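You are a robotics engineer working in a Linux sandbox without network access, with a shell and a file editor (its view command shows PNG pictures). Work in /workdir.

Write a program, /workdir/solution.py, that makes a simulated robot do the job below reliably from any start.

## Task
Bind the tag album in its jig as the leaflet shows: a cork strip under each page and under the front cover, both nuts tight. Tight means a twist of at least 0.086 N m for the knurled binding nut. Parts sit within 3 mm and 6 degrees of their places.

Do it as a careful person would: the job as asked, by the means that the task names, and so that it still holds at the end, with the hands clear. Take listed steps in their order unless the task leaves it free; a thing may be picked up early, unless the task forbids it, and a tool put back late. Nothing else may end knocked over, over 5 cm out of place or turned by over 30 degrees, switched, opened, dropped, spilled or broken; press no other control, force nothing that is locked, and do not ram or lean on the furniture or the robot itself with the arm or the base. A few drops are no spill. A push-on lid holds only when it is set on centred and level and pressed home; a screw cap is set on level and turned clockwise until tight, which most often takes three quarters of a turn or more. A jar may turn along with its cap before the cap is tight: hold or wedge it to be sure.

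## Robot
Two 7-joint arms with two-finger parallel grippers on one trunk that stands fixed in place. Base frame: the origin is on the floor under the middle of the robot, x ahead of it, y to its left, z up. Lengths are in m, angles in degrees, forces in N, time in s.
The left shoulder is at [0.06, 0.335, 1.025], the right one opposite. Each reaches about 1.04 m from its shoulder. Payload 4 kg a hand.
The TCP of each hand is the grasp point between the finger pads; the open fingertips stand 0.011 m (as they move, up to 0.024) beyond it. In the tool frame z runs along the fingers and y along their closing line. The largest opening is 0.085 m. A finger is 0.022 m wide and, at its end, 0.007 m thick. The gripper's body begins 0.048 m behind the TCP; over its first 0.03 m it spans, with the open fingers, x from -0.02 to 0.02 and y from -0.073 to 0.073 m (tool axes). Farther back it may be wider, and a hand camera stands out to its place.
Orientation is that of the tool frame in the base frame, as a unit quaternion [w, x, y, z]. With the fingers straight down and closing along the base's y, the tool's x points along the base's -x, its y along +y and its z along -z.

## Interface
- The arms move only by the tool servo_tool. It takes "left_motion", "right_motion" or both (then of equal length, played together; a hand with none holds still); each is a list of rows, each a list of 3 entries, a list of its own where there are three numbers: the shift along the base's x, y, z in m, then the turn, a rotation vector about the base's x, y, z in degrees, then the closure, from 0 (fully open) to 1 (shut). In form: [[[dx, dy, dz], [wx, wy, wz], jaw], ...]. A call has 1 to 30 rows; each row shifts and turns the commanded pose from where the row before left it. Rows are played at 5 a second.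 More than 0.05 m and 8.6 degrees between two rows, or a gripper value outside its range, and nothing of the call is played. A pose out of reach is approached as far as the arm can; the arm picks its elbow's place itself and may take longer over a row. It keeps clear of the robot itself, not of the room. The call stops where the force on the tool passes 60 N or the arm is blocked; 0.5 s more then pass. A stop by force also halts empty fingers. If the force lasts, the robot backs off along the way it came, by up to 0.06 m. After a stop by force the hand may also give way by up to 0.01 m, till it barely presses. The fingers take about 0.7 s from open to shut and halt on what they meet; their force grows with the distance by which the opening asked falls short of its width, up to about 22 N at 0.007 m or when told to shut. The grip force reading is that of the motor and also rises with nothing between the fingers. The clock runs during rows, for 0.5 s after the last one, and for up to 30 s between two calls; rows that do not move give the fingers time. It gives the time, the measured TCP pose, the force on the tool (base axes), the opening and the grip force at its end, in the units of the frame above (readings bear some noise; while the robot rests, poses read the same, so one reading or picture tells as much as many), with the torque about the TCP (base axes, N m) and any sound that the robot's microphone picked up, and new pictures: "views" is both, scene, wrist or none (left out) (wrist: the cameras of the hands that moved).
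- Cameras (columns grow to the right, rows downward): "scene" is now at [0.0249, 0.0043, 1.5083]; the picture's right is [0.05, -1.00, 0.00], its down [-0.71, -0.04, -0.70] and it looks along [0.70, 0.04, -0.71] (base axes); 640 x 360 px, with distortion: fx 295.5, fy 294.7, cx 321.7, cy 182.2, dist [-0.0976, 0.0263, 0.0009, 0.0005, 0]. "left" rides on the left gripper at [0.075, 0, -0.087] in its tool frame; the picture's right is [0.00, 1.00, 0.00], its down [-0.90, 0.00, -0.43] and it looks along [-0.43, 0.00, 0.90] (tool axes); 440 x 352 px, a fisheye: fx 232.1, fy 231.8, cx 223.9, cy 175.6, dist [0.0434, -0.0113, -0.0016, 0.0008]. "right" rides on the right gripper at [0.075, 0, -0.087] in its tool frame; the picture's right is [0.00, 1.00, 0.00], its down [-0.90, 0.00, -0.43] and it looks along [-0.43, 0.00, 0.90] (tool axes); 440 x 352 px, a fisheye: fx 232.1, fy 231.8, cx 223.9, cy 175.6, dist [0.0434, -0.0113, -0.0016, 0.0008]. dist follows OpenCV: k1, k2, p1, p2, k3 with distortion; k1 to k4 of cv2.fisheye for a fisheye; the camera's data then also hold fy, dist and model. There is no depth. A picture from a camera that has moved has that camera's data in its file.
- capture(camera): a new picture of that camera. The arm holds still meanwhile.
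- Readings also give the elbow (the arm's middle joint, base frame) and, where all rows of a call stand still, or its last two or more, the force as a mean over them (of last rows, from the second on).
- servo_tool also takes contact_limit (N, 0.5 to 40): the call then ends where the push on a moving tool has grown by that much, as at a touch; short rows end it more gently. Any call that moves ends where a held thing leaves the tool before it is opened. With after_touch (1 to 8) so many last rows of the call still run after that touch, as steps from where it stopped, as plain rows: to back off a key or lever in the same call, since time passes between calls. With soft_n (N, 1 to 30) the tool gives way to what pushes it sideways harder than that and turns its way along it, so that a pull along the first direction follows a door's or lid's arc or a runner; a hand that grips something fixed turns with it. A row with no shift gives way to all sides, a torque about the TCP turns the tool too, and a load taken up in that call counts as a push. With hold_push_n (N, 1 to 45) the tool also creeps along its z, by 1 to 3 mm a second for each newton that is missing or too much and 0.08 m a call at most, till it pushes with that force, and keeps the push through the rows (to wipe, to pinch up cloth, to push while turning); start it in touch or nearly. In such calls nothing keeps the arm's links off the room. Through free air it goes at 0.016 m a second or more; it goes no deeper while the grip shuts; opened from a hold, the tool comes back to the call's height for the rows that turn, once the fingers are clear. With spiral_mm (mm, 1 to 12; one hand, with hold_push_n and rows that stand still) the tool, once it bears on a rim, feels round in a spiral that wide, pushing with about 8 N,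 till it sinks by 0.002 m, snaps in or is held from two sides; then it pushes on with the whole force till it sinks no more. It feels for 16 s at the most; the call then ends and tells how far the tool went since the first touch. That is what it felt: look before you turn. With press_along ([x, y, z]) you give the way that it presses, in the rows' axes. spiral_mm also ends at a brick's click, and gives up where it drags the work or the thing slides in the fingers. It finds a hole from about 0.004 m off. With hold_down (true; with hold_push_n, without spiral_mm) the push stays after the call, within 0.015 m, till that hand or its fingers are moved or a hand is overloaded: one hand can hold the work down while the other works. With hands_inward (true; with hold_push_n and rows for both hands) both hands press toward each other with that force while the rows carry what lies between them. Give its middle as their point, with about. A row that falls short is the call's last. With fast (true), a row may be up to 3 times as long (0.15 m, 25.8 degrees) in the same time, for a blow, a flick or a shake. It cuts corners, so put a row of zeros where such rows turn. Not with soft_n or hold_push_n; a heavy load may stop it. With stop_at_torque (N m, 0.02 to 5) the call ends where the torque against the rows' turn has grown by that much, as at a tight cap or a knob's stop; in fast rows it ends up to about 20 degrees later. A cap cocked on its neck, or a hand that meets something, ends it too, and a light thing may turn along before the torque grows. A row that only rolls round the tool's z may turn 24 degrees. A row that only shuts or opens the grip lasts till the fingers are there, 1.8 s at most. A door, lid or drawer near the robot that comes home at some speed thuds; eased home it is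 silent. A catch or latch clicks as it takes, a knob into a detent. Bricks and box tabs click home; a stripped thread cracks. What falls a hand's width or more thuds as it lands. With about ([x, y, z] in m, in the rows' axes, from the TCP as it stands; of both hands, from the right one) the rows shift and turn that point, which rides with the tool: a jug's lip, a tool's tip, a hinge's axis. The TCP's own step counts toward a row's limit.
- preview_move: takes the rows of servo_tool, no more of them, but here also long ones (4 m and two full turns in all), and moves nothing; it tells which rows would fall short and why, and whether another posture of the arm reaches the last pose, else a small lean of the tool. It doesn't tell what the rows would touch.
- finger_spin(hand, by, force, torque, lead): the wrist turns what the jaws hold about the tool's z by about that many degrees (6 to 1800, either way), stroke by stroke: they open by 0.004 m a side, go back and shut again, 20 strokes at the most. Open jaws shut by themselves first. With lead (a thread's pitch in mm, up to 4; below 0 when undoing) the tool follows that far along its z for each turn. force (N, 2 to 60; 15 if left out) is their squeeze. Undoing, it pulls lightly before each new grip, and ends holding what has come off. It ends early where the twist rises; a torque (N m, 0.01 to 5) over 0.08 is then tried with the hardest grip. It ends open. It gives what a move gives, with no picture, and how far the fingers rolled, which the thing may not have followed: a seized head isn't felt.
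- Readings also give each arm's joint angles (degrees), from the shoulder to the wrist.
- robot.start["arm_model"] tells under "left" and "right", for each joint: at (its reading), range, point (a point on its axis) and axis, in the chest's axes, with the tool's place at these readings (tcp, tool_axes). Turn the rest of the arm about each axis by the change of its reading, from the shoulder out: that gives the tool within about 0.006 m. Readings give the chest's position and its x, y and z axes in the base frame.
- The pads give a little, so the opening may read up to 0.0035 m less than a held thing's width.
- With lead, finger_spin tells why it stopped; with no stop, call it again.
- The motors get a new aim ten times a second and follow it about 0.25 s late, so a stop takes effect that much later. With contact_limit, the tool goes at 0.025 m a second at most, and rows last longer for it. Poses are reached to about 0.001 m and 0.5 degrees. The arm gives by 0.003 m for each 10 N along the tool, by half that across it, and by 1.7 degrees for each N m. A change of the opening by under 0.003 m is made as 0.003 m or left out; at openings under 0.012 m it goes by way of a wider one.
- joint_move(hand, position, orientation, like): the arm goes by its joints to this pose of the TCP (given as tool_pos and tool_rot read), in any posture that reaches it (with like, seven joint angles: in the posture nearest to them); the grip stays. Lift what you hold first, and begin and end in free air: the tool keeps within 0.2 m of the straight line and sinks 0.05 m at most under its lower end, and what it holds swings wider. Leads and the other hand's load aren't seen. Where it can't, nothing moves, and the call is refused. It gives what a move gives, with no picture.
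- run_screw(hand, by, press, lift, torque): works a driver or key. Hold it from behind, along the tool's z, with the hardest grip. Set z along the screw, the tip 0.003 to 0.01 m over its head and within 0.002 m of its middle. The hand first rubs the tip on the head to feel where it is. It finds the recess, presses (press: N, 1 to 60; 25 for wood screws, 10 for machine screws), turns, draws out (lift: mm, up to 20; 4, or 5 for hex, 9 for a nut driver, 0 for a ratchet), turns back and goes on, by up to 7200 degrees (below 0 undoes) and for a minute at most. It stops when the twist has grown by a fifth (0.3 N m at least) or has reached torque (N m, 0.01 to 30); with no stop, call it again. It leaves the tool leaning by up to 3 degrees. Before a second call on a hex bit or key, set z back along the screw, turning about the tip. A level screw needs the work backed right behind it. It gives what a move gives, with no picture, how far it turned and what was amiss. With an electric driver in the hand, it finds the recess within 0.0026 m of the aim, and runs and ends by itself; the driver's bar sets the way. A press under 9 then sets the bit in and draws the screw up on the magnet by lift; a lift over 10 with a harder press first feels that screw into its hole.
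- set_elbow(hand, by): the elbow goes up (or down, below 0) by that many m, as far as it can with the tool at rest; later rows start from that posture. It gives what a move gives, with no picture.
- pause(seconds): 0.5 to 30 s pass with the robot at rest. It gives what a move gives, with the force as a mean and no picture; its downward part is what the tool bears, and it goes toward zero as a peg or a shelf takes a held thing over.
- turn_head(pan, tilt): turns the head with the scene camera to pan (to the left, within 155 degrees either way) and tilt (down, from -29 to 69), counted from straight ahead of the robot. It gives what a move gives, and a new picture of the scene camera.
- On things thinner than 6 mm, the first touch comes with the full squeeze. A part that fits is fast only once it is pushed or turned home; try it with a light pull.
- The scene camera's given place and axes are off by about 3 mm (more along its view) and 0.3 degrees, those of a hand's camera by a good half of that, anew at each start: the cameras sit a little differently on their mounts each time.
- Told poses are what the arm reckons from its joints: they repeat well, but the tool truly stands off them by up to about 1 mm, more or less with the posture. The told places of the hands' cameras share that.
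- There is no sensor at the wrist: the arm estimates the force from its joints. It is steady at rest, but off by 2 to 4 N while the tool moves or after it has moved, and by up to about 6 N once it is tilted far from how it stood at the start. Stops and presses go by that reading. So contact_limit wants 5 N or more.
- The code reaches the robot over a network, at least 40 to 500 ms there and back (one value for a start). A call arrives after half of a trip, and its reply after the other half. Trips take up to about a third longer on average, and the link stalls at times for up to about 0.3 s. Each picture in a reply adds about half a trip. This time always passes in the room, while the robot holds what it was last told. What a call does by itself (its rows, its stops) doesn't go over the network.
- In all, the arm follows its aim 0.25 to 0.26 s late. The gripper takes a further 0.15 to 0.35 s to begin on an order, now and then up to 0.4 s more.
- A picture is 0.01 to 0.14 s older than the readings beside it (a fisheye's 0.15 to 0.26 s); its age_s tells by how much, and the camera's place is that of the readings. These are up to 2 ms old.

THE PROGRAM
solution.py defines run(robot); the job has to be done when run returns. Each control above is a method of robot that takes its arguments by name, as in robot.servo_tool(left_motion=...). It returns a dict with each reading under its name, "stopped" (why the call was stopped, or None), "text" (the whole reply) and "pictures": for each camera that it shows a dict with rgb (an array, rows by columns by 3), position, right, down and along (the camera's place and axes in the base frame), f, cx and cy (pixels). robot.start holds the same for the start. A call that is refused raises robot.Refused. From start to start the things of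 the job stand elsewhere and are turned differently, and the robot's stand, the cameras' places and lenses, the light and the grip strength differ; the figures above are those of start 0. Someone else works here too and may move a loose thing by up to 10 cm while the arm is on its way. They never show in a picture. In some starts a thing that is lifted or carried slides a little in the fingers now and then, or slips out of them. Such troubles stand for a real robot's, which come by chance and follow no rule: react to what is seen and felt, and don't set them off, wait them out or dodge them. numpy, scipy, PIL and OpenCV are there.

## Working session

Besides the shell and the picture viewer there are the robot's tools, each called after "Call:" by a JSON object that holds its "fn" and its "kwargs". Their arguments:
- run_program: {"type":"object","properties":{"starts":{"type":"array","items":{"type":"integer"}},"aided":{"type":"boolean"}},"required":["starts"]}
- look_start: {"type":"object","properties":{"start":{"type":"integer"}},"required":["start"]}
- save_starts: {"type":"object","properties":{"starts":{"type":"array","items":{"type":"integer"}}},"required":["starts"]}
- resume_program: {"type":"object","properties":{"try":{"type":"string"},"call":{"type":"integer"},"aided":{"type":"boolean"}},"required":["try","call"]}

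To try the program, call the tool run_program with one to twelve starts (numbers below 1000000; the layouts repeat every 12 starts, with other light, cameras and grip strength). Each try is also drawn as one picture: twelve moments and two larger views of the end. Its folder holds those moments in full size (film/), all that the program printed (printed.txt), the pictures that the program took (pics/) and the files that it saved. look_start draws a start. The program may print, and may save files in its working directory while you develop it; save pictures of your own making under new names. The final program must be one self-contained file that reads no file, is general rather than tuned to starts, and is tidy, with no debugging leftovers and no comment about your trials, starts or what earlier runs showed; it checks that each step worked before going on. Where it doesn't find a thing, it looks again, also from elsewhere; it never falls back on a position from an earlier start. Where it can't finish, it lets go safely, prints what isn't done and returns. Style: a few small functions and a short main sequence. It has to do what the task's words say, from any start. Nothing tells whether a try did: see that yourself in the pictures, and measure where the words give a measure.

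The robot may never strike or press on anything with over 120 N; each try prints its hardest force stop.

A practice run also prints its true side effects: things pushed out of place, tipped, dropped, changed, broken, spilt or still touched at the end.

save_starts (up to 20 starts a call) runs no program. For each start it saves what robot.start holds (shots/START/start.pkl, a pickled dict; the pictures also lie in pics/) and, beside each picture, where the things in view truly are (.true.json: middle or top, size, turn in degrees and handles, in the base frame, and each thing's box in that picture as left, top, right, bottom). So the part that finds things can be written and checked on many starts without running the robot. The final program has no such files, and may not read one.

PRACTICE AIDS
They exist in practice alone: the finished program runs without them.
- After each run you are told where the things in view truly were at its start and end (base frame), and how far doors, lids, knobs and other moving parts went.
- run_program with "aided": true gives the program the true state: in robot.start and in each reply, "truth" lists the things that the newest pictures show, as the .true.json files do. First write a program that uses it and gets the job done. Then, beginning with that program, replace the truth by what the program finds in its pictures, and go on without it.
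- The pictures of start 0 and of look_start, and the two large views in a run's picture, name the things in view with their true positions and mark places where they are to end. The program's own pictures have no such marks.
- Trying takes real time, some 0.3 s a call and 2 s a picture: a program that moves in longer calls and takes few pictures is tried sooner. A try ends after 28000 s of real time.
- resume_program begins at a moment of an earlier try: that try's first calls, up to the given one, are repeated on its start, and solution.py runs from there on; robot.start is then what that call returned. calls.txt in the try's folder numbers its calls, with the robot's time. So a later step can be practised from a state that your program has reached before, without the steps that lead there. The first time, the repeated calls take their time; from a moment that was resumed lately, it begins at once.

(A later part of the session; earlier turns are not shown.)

```bash
cd /workdir && ls && wc -l src/* dev/* && cat src/a_vision.py
```

```text
dev
pics
runs
shots
solution.py
src
start0
  312 src/a_vision.py
  161 src/b_arm.py
  167 src/c_bench.py
  389 src/d_job.py
   70 dev/base.py
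    9 dev/build.sh
   34 dev/colstat.py
   24 dev/explore1.py
   23 dev/explore2.py
   13 dev/explore3.py
   43 dev/explore4.py
   47 dev/explore5.py
   27 dev/explore6.py
   12 dev/explore7.py
   39 dev/geo.py
   16 dev/hooks.py
   11 dev/layouts.py
   12 dev/sheet.py
   32 dev/t1.py
   27 dev/t2.py
   22 dev/t3.py
   15 dev/t4.py
   21 dev/t5.py
   46 dev/tex.py
   44 dev/v0.py
   83 dev/wrap.py
   14 dev/zoomposts.py
 1713 total
"""Bind the tag album in its jig.

Poses are 4 x 4 matrices along the base's axes, in metres, with heights counted from the
work top. The frame of a part lies in the middle of its underside, with x along its length.
Drawings of parts are in millimetres.
"""
import cv2
import numpy as np
from scipy.ndimage import gaussian_filter1d
from scipy.spatial.transform import Rotation

MM = 0.001


# ---------------------------------------------------------------- geometry

def pose(x=0.0, y=0.0, z=0.0, yaw=0.0):
    frame = np.eye(4)
    frame[:3, :3] = Rotation.from_euler('z', yaw, degrees=True).as_matrix()
    frame[:3, 3] = x, y, z
    return frame


def turn(x=0.0, y=0.0, z=0.0):
    frame = np.eye(4)
    frame[:3, :3] = Rotation.from_rotvec([x, y, z], degrees=True).as_matrix()
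    return frame


def raised(frame, by):
    return pose(z=by) @ frame


def level(frame, z):
    return pose(frame[0, 3], frame[1, 3], z, heading(frame))


def place(frame, points):
    return np.asarray(points) @ frame[:3, :3].T + frame[:3, 3]


def heading(frame):
    return np.degrees(np.arctan2(-frame[0, 1], frame[1, 1]))


def tilt(frame):
    return np.degrees(np.arccos(min(1.0, abs(frame[2, 2]))))


def wrap(angle, period=360):
    return (angle + period / 2) % period - period / 2


def apart(a, b):
    return np.hypot(*(a[:2, 3] - b[:2, 3]))


def box(x0, y0, x1, y1):
    return [(x1, y1), (x0, y1), (x0, y0), (x1, y0)]


def circle(x, y, radius):
    angles = np.linspace(0, 2 * np.pi, max(16, int(4 * radius)), endpoint=False)
    return np.c_[x + radius * np.cos(angles), y + radius * np.sin(angles)]


def edge_points(polygon, height):
    """Points along a counter-clockwise polygon, each with its outward normal."""
    corners, rows = np.array(polygon, float), []
    for start, end in zip(corners, np.roll(corners, -1, axis=0)):
        length = np.linalg.norm(end - start)
        along = (end - start) / length
        steps = np.linspace(1.5, length - 1.5, int(length / 1.5)) if length > 5 else [length / 2]
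        rows += [[*(start + along * s) * MM, height * MM, along[1], -along[0], 0] for s in steps]
    return np.array(rows)


# ---------------------------------------------------------------- the parts

class Shape:
    """A flat part: its outline, the marks on its top, and the tint of what lies between them.

    A tint is (log red/green, log blue/green), counted from the tint of the work top.
    """

    def __init__(self, name, outline, height, tint, marks=(), period=360, spread=(0.06, 0.08), bevel=0):
        self.name, self.tint, self.spread, self.period = name, tint, spread, period
        self.outline, self.marks = np.array(outline, float), [np.array(m, float) for m in marks]
        self.height, self.bevel = height * MM, bevel * MM
        self.length, self.width = np.ptp(self.outline, axis=0) * MM
        self.edges = np.vstack([edge_points(p, height - bevel) for p in [outline, *marks]])
        self.rim = np.arange(len(self.edges)) < len(edge_points(outline, height))

    def stencil(self, yaw, cell):
        """Weights that reward the part's tint inside the outline and punish it just outside."""
        half = int((np.hypot(self.length, self.width) / 2 + 8 * MM) / cell)
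        to_cells = pose(yaw=yaw)[:2, :2].T * MM / cell

        def filled(polygons):
            canvas = np.zeros((2 * half + 1, 2 * half + 1), np.uint8)
            for polygon in polygons:
                corners = np.round((polygon @ to_cells + half) * 16).astype(np.int32)
                cv2.fillPoly(canvas, [corners], 1, shift=4)
            return canvas

        body = filled([self.outline])
        inside = body & ~filled(self.marks)
        outside = cv2.dilate(body, np.ones((3, 3), np.uint8), iterations=round(5 * MM / cell)) & ~inside
        return (inside / inside.sum() - outside / outside.sum()).astype(np.float32)


TAG = [(65, 28), (-53, 28), (-65, 16), (-65, -16), (-53, -28), (65, -28)]
POSTS = [(-30, 20), (50, 20)]
HOLES = [circle(x, y, 3) for x, y in POSTS]
EYELET = [circle(-56, 0, 6.2), circle(-56, 0, 2.55)]
PHOTO = [[(20.9, 9.6), (-13.0, 7.3), (-11.4, -24.6), (23.4, -22.4)],
         [(-9.0, -21.7), (20.4, -19.3), (14.2, -11.3), (9.2, -14.4), (0.2, -6.7), (-9.2, -16.6)]]
LABEL = [box(-20.2, -20.1, 40, 2)]

BACK = Shape('back cover', TAG, 3, (-0.20, 0.17), EYELET + PHOTO, spread=(0.09, 0.09))
GREEN = Shape('green page', TAG, 3, (-0.16, -0.16), HOLES + EYELET + PHOTO, spread=(0.07, 0.08))
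PINK = Shape('pink page', TAG, 3, (0.20, 0.07), HOLES + EYELET + PHOTO)
FRONT = Shape('front cover', TAG, 3, (0.18, -0.32), HOLES + EYELET + LABEL)
STRIP = Shape('cork strip', box(-52, -7.5, 52, 7.5), 5, (0.24, -0.35),
              [circle(-40, 0, 3), circle(40, 0, 3)], period=180)
NUT = Shape('nut', circle(0, 0, 9.65), 13, (0.19, -0.78), period=1, spread=(0.09, 0.2), bevel=1)


# ---------------------------------------------------------------- seeing

def tints(rgb):
    smooth = cv2.GaussianBlur(rgb.astype(np.float32), (0, 0), 1.2) + 4
    return np.log(smooth[..., [0, 2]] / smooth[..., [1]])


def commonest_tint(rgb):
    """The tint of the work top, in a picture whose upper half it mostly fills."""
    samples = tints(rgb)[50:170, 40:-40].reshape(-1, 2)
    tint = np.median(samples, axis=0)
    for radius in (0.1, 0.05, 0.03):
        distances = np.linalg.norm(samples - tint, axis=1)
        tint = np.median(samples[distances <= max(radius, np.median(distances) / 2)], axis=0)
    return tint


class View:
    """A picture of a hand camera, with the means to look up places of the room in it."""

    def __init__(self, picture, origin, tool, gap, neutral):
        self.picture, self.origin, self.tool, self.gap = picture, origin, tool, gap
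        self.tints = tints(picture['rgb']) - neutral
        balanced = cv2.GaussianBlur(picture['rgb'] / np.exp([neutral[0], 0, neutral[1]]), (0, 0), 0.6)
        self.colours = (balanced @ np.transpose([[0.3, 0.5, 0.2], [2.5, -2.5, 0], [0, -2.5, 2.5]])).astype(np.float32)
        self.axes = np.array([picture['right'], picture['down'], picture['along']])

    def project(self, points):
        x, y, z = np.moveaxis((points - self.origin) @ self.axes.T, -1, 0)
        radius = np.hypot(x, y) + 1e-12
        angle = np.arctan2(radius, z)
        scale = angle * np.polyval([*self.picture['dist'][::-1], 1], angle ** 2) / radius
        return np.stack([self.picture['f'] * scale * x + self.picture['cx'],
                         self.picture['fy'] * scale * y + self.picture['cy']], axis=-1)

    def sample(self, image, points):
        pixels = self.project(points).astype(np.float32)
        return cv2.remap(image, pixels[..., 0], pixels[..., 1], cv2.INTER_CUBIC,
                         borderMode=cv2.BORDER_REPLICATE)

    def sees(self, points):
        """Which points lie inside the picture and are not hidden by the hand."""
        middle = np.array(self.colours.shape[1::-1]) / 2
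        pixels = self.project(points) - middle
        seen = (np.abs(pixels) < middle - 4).all(-1) & (np.linalg.norm(pixels, axis=-1) < 240)
        to_tool = np.linalg.inv(self.tool)
        eye = place(to_tool, self.origin)
        rays = place(to_tool, points) - eye
        for x, z, y in ((0.012, fingertip(self.gap) + MM, self.gap / 2 - MM),
                        (-0.012, fingertip(self.gap) + MM, self.gap / 2 - MM),
                        (0.02, -0.025, self.gap / 4), (0.02, -0.045, 0)):
            share = (x - eye[0]) / np.minimum(rays[..., 0], -1e-9)
            crossing = eye + share[..., None] * rays
            seen &= ~((share < 1.02) & (crossing[..., 2] < z) & (np.abs(crossing[..., 1]) > y))
        return seen

    def likeness(self, shape):
        return np.exp(-0.5 * (((self.tints - shape.tint) / shape.spread) ** 2).sum(-1)).astype(np.float32)

    def tinted(self, shape, points):
        """How much the points in view have the shape's tint, from 0 to 1."""
        seen = self.sees(points)
        return (self.sample(self.likeness(shape), points[None])[0] * seen).sum() / max(1, seen.sum())

    def bare(self, grid):
        """Which points of a grid show nothing but the plain work top."""
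        grey = np.log(cv2.GaussianBlur(self.colours[..., 0], (0, 0), 0.8) + 4)
        plain = (np.linalg.norm(self.tints, axis=-1) < 0.08) & (np.hypot(*np.gradient(grey)) < 0.025)
        return self.sample(plain.astype(np.float32), grid) > 0.5


def fingertip(gap):
    """How far the fingertips stand beyond the TCP at this opening."""
    return np.interp(gap, [0, 0.0125, 0.0343, 0.0554, 0.0683, 0.085],
                     [0.0235, 0.0238, 0.0226, 0.0194, 0.0163, 0.0107])


def plan(centre, half, z, cell):
    """A level grid of points round a centre; its columns run along x, its rows along y."""
    xs, ys = (np.arange(-h, h + cell / 2, cell) + c for c, h in zip(centre, half))
    return np.stack([*np.meshgrid(xs, ys), np.full((len(ys), len(xs)), z)], axis=-1)


def sightings(view, shape, centre, half, z, cell=1.5 * MM):
    """Rough poses at which the shape may lie at about this height, the likeliest first."""
    grid = plan(centre, np.add(half, shape.length / 2 + 10 * MM), z + shape.height, cell)
    tinted = view.sample(view.likeness(shape), grid) * view.sees(grid)
    yaws = np.arange(0, shape.period, 4)
    scores = np.array([cv2.filter2D(tinted, -1, shape.stencil(yaw, cell), borderType=cv2.BORDER_CONSTANT)
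                       for yaw in yaws])
    best = scores.max(0) * (np.abs(grid[..., :2] - centre) <= half).all(-1)
    found = []
    while best.max() > 0.22 and len(found) < 6:
        row, column = np.unravel_index(best.argmax(), best.shape)
        found.append(pose(*grid[row, column, :2], z, yaws[scores[:, row, column].argmax()]))
        cv2.circle(best, (int(column), int(row)), int(0.9 * shape.width / cell), 0, -1)
    return found


def silhouette(view, shape, frame):
    """The shape's edge points; where a side wall faces the camera, its foot takes the top's place."""
    points, normals = shape.edges[:, :3].copy(), shape.edges[:, 3:]
    eye = place(np.linalg.inv(frame), view.origin)
    points[shape.rim & (((eye - points) * normals).sum(1) > 0), 2] = shape.bevel
    return points, normals


def nearest_edges(view, points, normals, reach):
    """For each point, the place of the clearest edge along its normal, and that edge's contrast."""
    steps = np.arange(-reach - MM, reach + MM, 0.1 * MM)
    colours = view.sample(view.colours, points[:, None] + steps[:, None] * normals[:, None])
    slopes = np.linalg.norm(gaussian_filter1d(colours, 2.5, axis=1, order=1), axis=2)
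    peaks = (slopes >= np.roll(slopes, 1, 1)) & (slopes >= np.roll(slopes, -1, 1)) & (np.abs(steps) <= reach)
    weighted = peaks * slopes * np.exp(-(steps / reach) ** 2)
    chosen = weighted.argmax(1)
    rows = np.arange(len(points))
    contrast = (peaks * slopes / (colours[..., 0] + 20))[rows, chosen] * 10
    return points + steps[chosen, None] * normals, contrast


def nudged(frame, step):
    return frame @ pose(*step[:3] * MM) @ turn(*step[3:])


def fit(view, shape, guess, slack, reaches=(3.5, 2.0, 1.2, 1.0)):
    """Lay the shape's edges on those of the picture.

    The slack tells how far the guess may be off (mm along, then degrees about its axes).
    Gives the pose and the share of the edge points in view that met an edge, with those
    that face along the shape counting as much as those that face across it.
    """
    step = np.zeros(6)
    for reach in reaches:
        frame = nudged(guess, step)
        points, normals = silhouette(view, shape, frame)
        seen = view.sees(place(frame, points))
        if seen.mean() < 0.4:
            return guess, 0.0
        endwise = np.abs(normals[seen, 0]) > 0.7
        points, normals = points[seen], normals[seen] @ frame[:3, :3].T
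        world = place(frame, points)
        edges, contrast = nearest_edges(view, world, normals, reach * MM)
        along = view.project(world + np.cross(frame[:3, 2], normals) * 0.1 * MM) - view.project(world)
        across = along[:, ::-1] * [1, -1] / np.linalg.norm(along, axis=1, keepdims=True)
        targets, clear = view.project(edges), contrast > 0.04

        def misses(trial):
            return ((view.project(place(nudged(guess, trial), points)) - targets) * across).sum(1)

        slopes = np.array([misses(step + 0.01 * axis) - misses(step) for axis in np.eye(6)]).T / 0.01
        prior = np.diag(1 / np.square(slack))
        for width in np.array([1.0, 0.7, 0.5, 0.4, 0.4]) * reach:
            miss = misses(step)
            weighted = slopes.T * (clear / (1 + (miss / width) ** 2) ** 2)
            step = step - np.linalg.solve(weighted @ slopes + prior, weighted @ miss + prior @ step)
    met = clear & (np.abs(misses(step)) < 0.8)
    return nudged(guess, step), np.mean([met[group].sum() / max(1, group.sum()) for group in (endwise, ~endwise)])


def best_fit(view, shape, guesses, slack):
    """The best of the fits from several guesses, or None if the shape is not there."""
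    frame, share = max((fit(view, shape, guess, slack) for guess in guesses), key=lambda result: result[1])
    inside = shape.edges[shape.rim, :3] - 4 * MM * shape.edges[shape.rim, 3:]
    return frame if share > 0.7 and view.tinted(shape, place(frame, inside)) > 0.25 else None


def around(frame, shifts=(0, -2.5, 2.5)):
    return [frame @ pose(x=shift * MM) for shift in shifts]


def overlap(shape, a, b):
    x, y, _ = np.abs(place(np.linalg.inv(a), b[:3, 3]))
    return x < 0.9 * shape.length and y < 0.9 * shape.width


def locate(view, shape, centre, half, z):
    """All parts of this shape that lie flat near a centre, at about this height."""
    slack = (5, 5, 0.3, 0.1, 0.1, 1) if shape is NUT else (5, 5, 5, 1, 2, 5)
    found = []
    for guess in sightings(view, shape, centre, half, z):
        if not any(overlap(shape, frame, guess) for frame in found):
            frame = best_fit(view, shape, around(guess), slack)
            found += [] if frame is None else [frame]
    return found
```

```bash
cd /workdir && cat src/b_arm.py src/c_bench.py
```

```text
# ---------------------------------------------------------------- the arms

REACH = 0.724            # from the shoulder to the wrist, a little short of the stretched arm
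HAND_LENGTH = 0.3095     # from the wrist to the TCP
USUAL_TOP = 0.8          # where the search for the work top begins


class Trouble(Exception):
    """A step did not work."""


def hand(frame, lean=0.0):
    """The tool pose that points down on a frame and closes along its y, leaning toward its camera."""
    return frame @ np.diag([-1.0, 1.0, -1.0, 1.0]) @ turn(y=lean)


def backed(tool, by):
    return tool @ pose(z=-by)


def rotation_vector(frame):
    return Rotation.from_matrix(frame[:3, :3]).as_rotvec(degrees=True)


class Arm:
    """One arm with its gripper and its camera."""

    def __init__(self, robot, name):
        self.robot, self.name, self.reading = robot, name, robot.start
        self.side = 1 if name == 'left' else -1
        self.top, self.jaw = USUAL_TOP, 0.0
        self.camera_offset, self.neutral = np.zeros(3), None
        self.load = None     # while it holds a part: its shape, its pose in the tool, and where it lay

    def call(self, control, **arguments):
        """Run a control; gives the reason if it was stopped."""
        try:
            self.reading = getattr(self.robot, control)(**arguments)
        except self.robot.Refused as refusal:
            raise Trouble(f'{control} was refused: {refusal}')
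        return self.reading['stopped']

    @property
    def gap(self):
        return self.reading[f'{self.name}_finger_gap']

    @property
    def tool(self):
        frame = pose(*self.reading[f'{self.name}_tool_pos'])
        frame[:3, :3] = Rotation.from_quat(np.roll(self.reading[f'{self.name}_tool_rot'], -1)).as_matrix()
        return raised(frame, -self.top)

    @property
    def shoulder(self):
        return np.array([0.06, 0.335 * self.side, 1.025 - self.top])

    def stretch(self, tool):
        return np.linalg.norm(backed(tool, HAND_LENGTH)[:3, 3] - self.shoulder)

    def roll(self, tool):
        """How far the wrist stands from one end of its turn for this pose, 0 to 360 degrees."""
        x, y, _ = backed(tool, HAND_LENGTH)[:3, 3] - self.shoulder
        return self.side * (heading(tool) - np.degrees(np.arctan2(y, x))) % 360

    def reaches(self, tool, slack=0.0):
        return self.stretch(tool) <= REACH + slack and 25 < self.roll(tool) < 335

    def within_reach(self, tool):
        """The pose, drawn level toward the shoulder as far as is needed."""
        way = self.shoulder[:2] - tool[:2, 3]
        for _ in range(200):
            if self.stretch(tool) <= REACH:
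                break
            tool = pose(*way / np.linalg.norm(way) * 2 * MM) @ tool
        return tool

    def rows_to(self, goal, step):
        """Rows along the straight line, turning the way round that the wrist can go."""
        start = self.tool
        roll = 180 - self.reading[f'{self.name}_joint angles'][6]
        roll += wrap(self.roll(start) - roll)
        swing = wrap(heading(goal) - heading(start))
        swing += 360 * round((self.side * (self.roll(goal) - roll) - swing) / 360)
        rest = rotation_vector(np.linalg.inv(pose(yaw=swing) @ start) @ goal)
        shift = goal[:3, 3] - start[:3, 3]
        count = int(max(np.linalg.norm(shift) / step, (abs(swing) + np.linalg.norm(rest)) / 8)) + 1
        frames = [pose(yaw=swing * t) @ start @ turn(*rest * t) for t in np.linspace(0, 1, count + 1)]
        return [[(shift / count).tolist(), rotation_vector(after @ np.linalg.inv(before)).tolist(), self.jaw]
                for before, after in zip(frames, frames[1:])]

    def play(self, rows, **options):
        for first in range(0, len(rows), 30):
            stopped = self.call('servo_tool', **{f'{self.name}_motion': rows[first:first + 30]}, **options)
            if stopped:
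                return stopped
        return None

    def move(self, goal, step=0.04, gap=None):
        if gap is not None:
            self.jaw = float(np.clip(1 - gap / 0.085, 0, 1))
        stopped = self.play(self.rows_to(goal, step))
        if stopped or np.linalg.norm(self.tool[:3, 3] - goal[:3, 3]) > 8 * MM:
            raise Trouble(f'the {self.name} hand did not arrive: {stopped or "out of reach"}')

    def settle(self, goal, step=0.04):
        """Move, then take out what is left of the error."""
        for _ in range(4):
            self.move(goal, step)
            error = np.linalg.inv(goal) @ self.tool
            if np.linalg.norm(error[:3, 3]) < 0.3 * MM and np.linalg.norm(rotation_vector(error)) < 0.3:
                return

    def feel(self, goal, step=0.003, force=6):
        """Move gently; tells whether something was met on the way."""
        return bool(self.play(self.rows_to(goal, step), contact_limit=force))

    def grip(self, gap):
        self.jaw = float(np.clip(1 - gap / 0.085, 0, 1))
        self.play([[[0, 0, 0], [0, 0, 0], self.jaw]])

    def look(self):
        self.call('pause', seconds=0.5)
        picture = self.robot.capture(camera=self.name)['pictures'][self.name]
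        if self.neutral is None:
            self.neutral = commonest_tint(picture['rgb'])
        origin = picture['position'] - np.array([0, 0, self.top]) + self.tool[:3, :3] @ self.camera_offset
        return View(picture, origin, self.tool, self.gap, self.neutral)

    def touch(self, spot):
        """The height at which the shut fingertips meet what lies at about this spot."""
        tool = raised(hand(spot), fingertip(0))
        self.move(raised(tool, 0.02), gap=0)
        self.move(raised(tool, 0.01))
        heights = []
        while len(heights) < 2 or abs(heights[-1] - heights[-2]) > 0.7 * MM:
            if len(heights) > 5 or not self.feel(raised(tool, -0.012), step=1.2 * MM):
                raise Trouble('the fingertips found no firm surface')
            heights.append(self.tool[2, 3] - fingertip(0))
            self.move(raised(self.tool, 4 * MM))
        self.move(raised(tool, 0.02))
        return heights[-1] + 0.7 * MM

    def unfold(self):
        """Go to the posture from which the whole bench is worked: elbow up, wrist free to turn."""
        tool = hand(pose(0.45, 0.33 * self.side, 1.03, 90 * self.side))
        orientation = np.roll(Rotation.from_matrix(tool[:3, :3]).as_quat(), 1)
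        self.call('joint_move', hand=self.name, position=tool[:3, 3].tolist(),
                  orientation=orientation.tolist(), like=[-10, 15, -10, 90, 3, 75, 85])

    def rise(self, height=0.095):
        if self.tool[2, 3] < height - 5 * MM:
            self.move(self.within_reach(raised(self.tool, height - self.tool[2, 3])))

    def stand_aside(self):
        """Make room for the other arm."""
        tool = hand(pose(0.56, 0.3 * self.side, 0.13, 200 * self.side))
        if apart(self.tool, tool) > 0.02:
            self.rise()
            self.move(tool)


# ---------------------------------------------------------------- the bench

JIG_LENGTH, JIG_WIDTH, JIG_HEIGHT = 0.16, 0.072, 0.017
JIG_YAW = -90            # the eyelets point to the robot's left
POST_SHOULDER, POST_TIP = 0.0425, 0.052
CLEAR = POST_TIP + 6 * MM
REST_HEIGHT = 0.010
CELL = 2 * MM
GRID = plan((0.68, 0.02), (0.24, 0.5), 0, CELL)


def footprint(frame, length, width):
    local = np.abs(place(np.linalg.inv(level(frame, 0)), GRID))
    return (local[..., 0] <= length / 2) & (local[..., 1] <= width / 2)


def room_in(free):
    """For each cell its distance from the nearest taken one; below zero inside taken ground."""
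    inner, outer = (cv2.distanceTransform(mask.astype(np.uint8), cv2.DIST_L2, 5) for mask in (free, ~free))
    return (inner - outer) * CELL


def room_at(room, points):
    cells = np.round((np.asarray(points)[..., :2] - GRID[0, 0, :2]) / CELL).astype(int)
    return room[np.clip(cells[..., 1], 0, room.shape[0] - 1), np.clip(cells[..., 0], 0, room.shape[1] - 1)]


def between(start, end, count=6):
    swing = wrap(heading(end) - heading(start))
    return [pose(*start[:3, 3] + t * (end - start)[:3, 3], heading(start) + t * swing)
            for t in np.linspace(0, 1, count)]


class Bench:
    """What is known of the work top: the jig, the pile in it, the loose parts, the free ground."""

    def __init__(self, robot):
        self.left, self.right = self.arms = Arm(robot, 'left'), Arm(robot, 'right')
        self.pile = [(BACK, JIG_HEIGHT)]
        self.jig = self.home = self.spot = self.free = None
        self.loose = []

    def use(self, arm):
        """Give the bench to one arm."""
        (self.right if arm is self.left else self.left).stand_aside()
        arm.rise()
        return arm

    @property
    def pile_top(self):
        shape, z = self.pile[-1]
        return z + shape.height

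    @property
    def top_page(self):
        return [layer for layer in self.pile if layer[0] is not STRIP][-1]

    def seat(self, shape, z, jig=None):
        """Where a page or a strip lies on the posts at this height."""
        x, y = np.mean(POSTS, axis=0) * MM if shape is STRIP else (0, 0)
        return (self.jig if jig is None else jig) @ pose(x, y, z)

    def post(self, index, z, jig=None):
        return (self.jig if jig is None else jig) @ pose(*np.multiply(POSTS[index], MM), z)

    def overview(self, arm, y, back=0.13):
        x = 0.72 if self.home is None else self.home[0, 3]
        arm.move(hand(pose(x - back, y, 0.2, 180), lean=15), gap=0.085)
        return arm.look()

    def find_jig(self):
        """Find the back cover, and from its size the height of the work top."""
        for arm, y, back in ((self.left, 0.04, 0.13), (self.right, -0.1, 0.2), (self.left, 0.25, 0.08)):
            view = self.overview(self.use(arm), y, back)
            for rise in sorted(np.arange(-0.12, 0.1, 0.015), key=abs):
                for cover in locate(view, BACK, view.origin[:2], (0.2, 0.25), JIG_HEIGHT + rise):
                    self.left.top = self.right.top = arm.top + cover[2, 3] - JIG_HEIGHT
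                    self.jig = self.home = level(cover, 0)
                    return
        raise Trouble('the jig with the back cover was not found')

    def survey(self, shift=0.0):
        """Look over the whole top for the jig, the loose parts and the free ground."""
        views = []
        for arm in self.arms:
            self.use(arm)
            views += [self.overview(arm, arm.side * (y + shift), 0.13 + shift) for y in (0.05, 0.27)]
        page, z = self.top_page
        for view in views[::2]:
            for frame in locate(view, page, view.origin[:2], (0.18, 0.25), z):
                self.jig = level(frame, 0) if apart(frame, self.jig) > 0.008 else self.jig
        self.loose = []
        for shape in {GREEN, PINK, FRONT, STRIP, NUT} - {shape for shape, _ in self.pile if shape is not STRIP}:
            for view in views:
                for frame in locate(view, shape, view.origin[:2], (0.18, 0.19), 0 if shape is NUT else 7 * MM):
                    self.remember(view, shape, frame)
        self.map_ground(views)

    def remember(self, view, shape, frame):
        """List a loose part, unless it is in the pile, a button on the green page or a print on the leaflet."""
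        ring = place(frame, np.c_[circle(0, 0, 14), np.zeros(56)] * MM)
        ahead, aside = frame[:2, 3] - self.home[:2, 3]
        if (shape is NUT and view.tinted(GREEN, ring) > 0.2) or (ahead > 0.06 and abs(aside) < 0.3):
            return
        if frame[2, 3] > JIG_HEIGHT and room_at(footprint(self.jig, JIG_LENGTH, JIG_WIDTH), frame[:3, 3]):
            return
        if all(other is not shape or not overlap(shape, known, frame) for other, known in self.loose):
            self.loose.append((shape, frame))

    def forget(self, frame):
        self.loose = [(shape, known) for shape, known in self.loose if apart(frame, known) > 0.012]

    def map_ground(self, views):
        distances = [np.where(view.sees(GRID), np.linalg.norm(GRID - view.origin, axis=-1), 9) for view in views]
        bare = np.choose(np.argmin(distances, axis=0), [view.bare(GRID) for view in views])
        bare &= np.min(distances, axis=0) < 9
        disc = cv2.getStructuringElement(cv2.MORPH_ELLIPSE, (11, 11))
        patches = cv2.connectedComponents(cv2.erode(bare.astype(np.uint8), disc))[1]
        beside_jig = patches[footprint(self.jig, JIG_LENGTH + 0.1, JIG_WIDTH + 0.05) & (patches > 0)]
        self.free = cv2.dilate(np.isin(patches, beside_jig).astype(np.uint8), disc) > 0
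        for shape, frame in self.loose:
            self.free |= footprint(frame, 0.05, 0.05) if shape is NUT else False
        self.free |= footprint(self.jig, JIG_LENGTH + 0.035, JIG_WIDTH + 0.03)

    def ground(self, but=None):
        """The free ground, less the jig and the loose parts with the room that fingers need beside them."""
        free = self.free & ~footprint(self.jig, JIG_LENGTH, JIG_WIDTH)
        for shape, frame in self.loose:
            if but is None or apart(frame, but) > 0.012:
                free &= ~footprint(frame, shape.length, shape.width)
                free &= ~footprint(frame, 0.022, shape.width + (0 if shape is NUT else 0.03))
        return free

    def track(self):
        """The ground that the jig and the fingers on it pass over between its places."""
        stations = between(self.jig, self.spot) + between(self.spot, self.home)
        return np.any([footprint(frame, JIG_LENGTH + 0.01, JIG_WIDTH + 0.04) for frame in stations], axis=0)

    def free_spot(self, arm_list, near, radius, avoid=np.False_):
        """The place nearest to a pose that has this much room round it and is in reach of these arms."""
        room = room_in(self.ground(but=near) & ~avoid)
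        cost = np.linalg.norm(GRID[..., :2] - near[:2, 3], axis=-1) + 20 * np.maximum(0, radius - room)
        for arm in arm_list:
            stretch = np.linalg.norm(GRID + [0, 0, HAND_LENGTH + 0.06] - arm.shoulder, axis=-1)
            cost[stretch > REACH] = np.inf
        best = np.unravel_index(cost.argmin(), cost.shape)
        if room[best] < 0.55 * radius:
            raise Trouble('there is no free ground in reach')
        return pose(*GRID[best], heading(near))

    def choose_spot(self):
        """A place for the jig near its home where both hands can stand upright over the posts."""
        room = room_in(self.free)
        rim = edge_points(np.array(box(-JIG_LENGTH, -JIG_WIDTH, JIG_LENGTH, JIG_WIDTH)) / 2 / MM, 0)[::4, :3]

        def cost(spot):
            work = ((self.left, self.seat(FRONT, CLEAR + 0.018, spot)), (self.left, self.post(0, CLEAR + 0.026, spot)),
                    (self.right, self.seat(STRIP, CLEAR + 0.024, spot)), (self.right, self.post(1, CLEAR + 0.026, spot)))
            stretch = max(np.linalg.norm(frame[:3, 3] + [0, 0, HAND_LENGTH] - arm.shoulder) for arm, frame in work)
            tight = min(room_at(room, place(frame, rim)).min() for frame in between(self.jig, spot, 4)[1:])
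            return (apart(spot, self.home) + 2 * max(0, stretch - REACH + 0.02)
                    + 50 * max(0, stretch - REACH + 0.004) + 10 * max(0, 0.005 - tight))

        spots = plan(self.home[:2, 3] - [0.07, 0], (0.08, 0.06), 0, 4 * MM).reshape(-1, 3)
        self.spot = min((pose(*point, JIG_YAW) for point in spots), key=cost)
```

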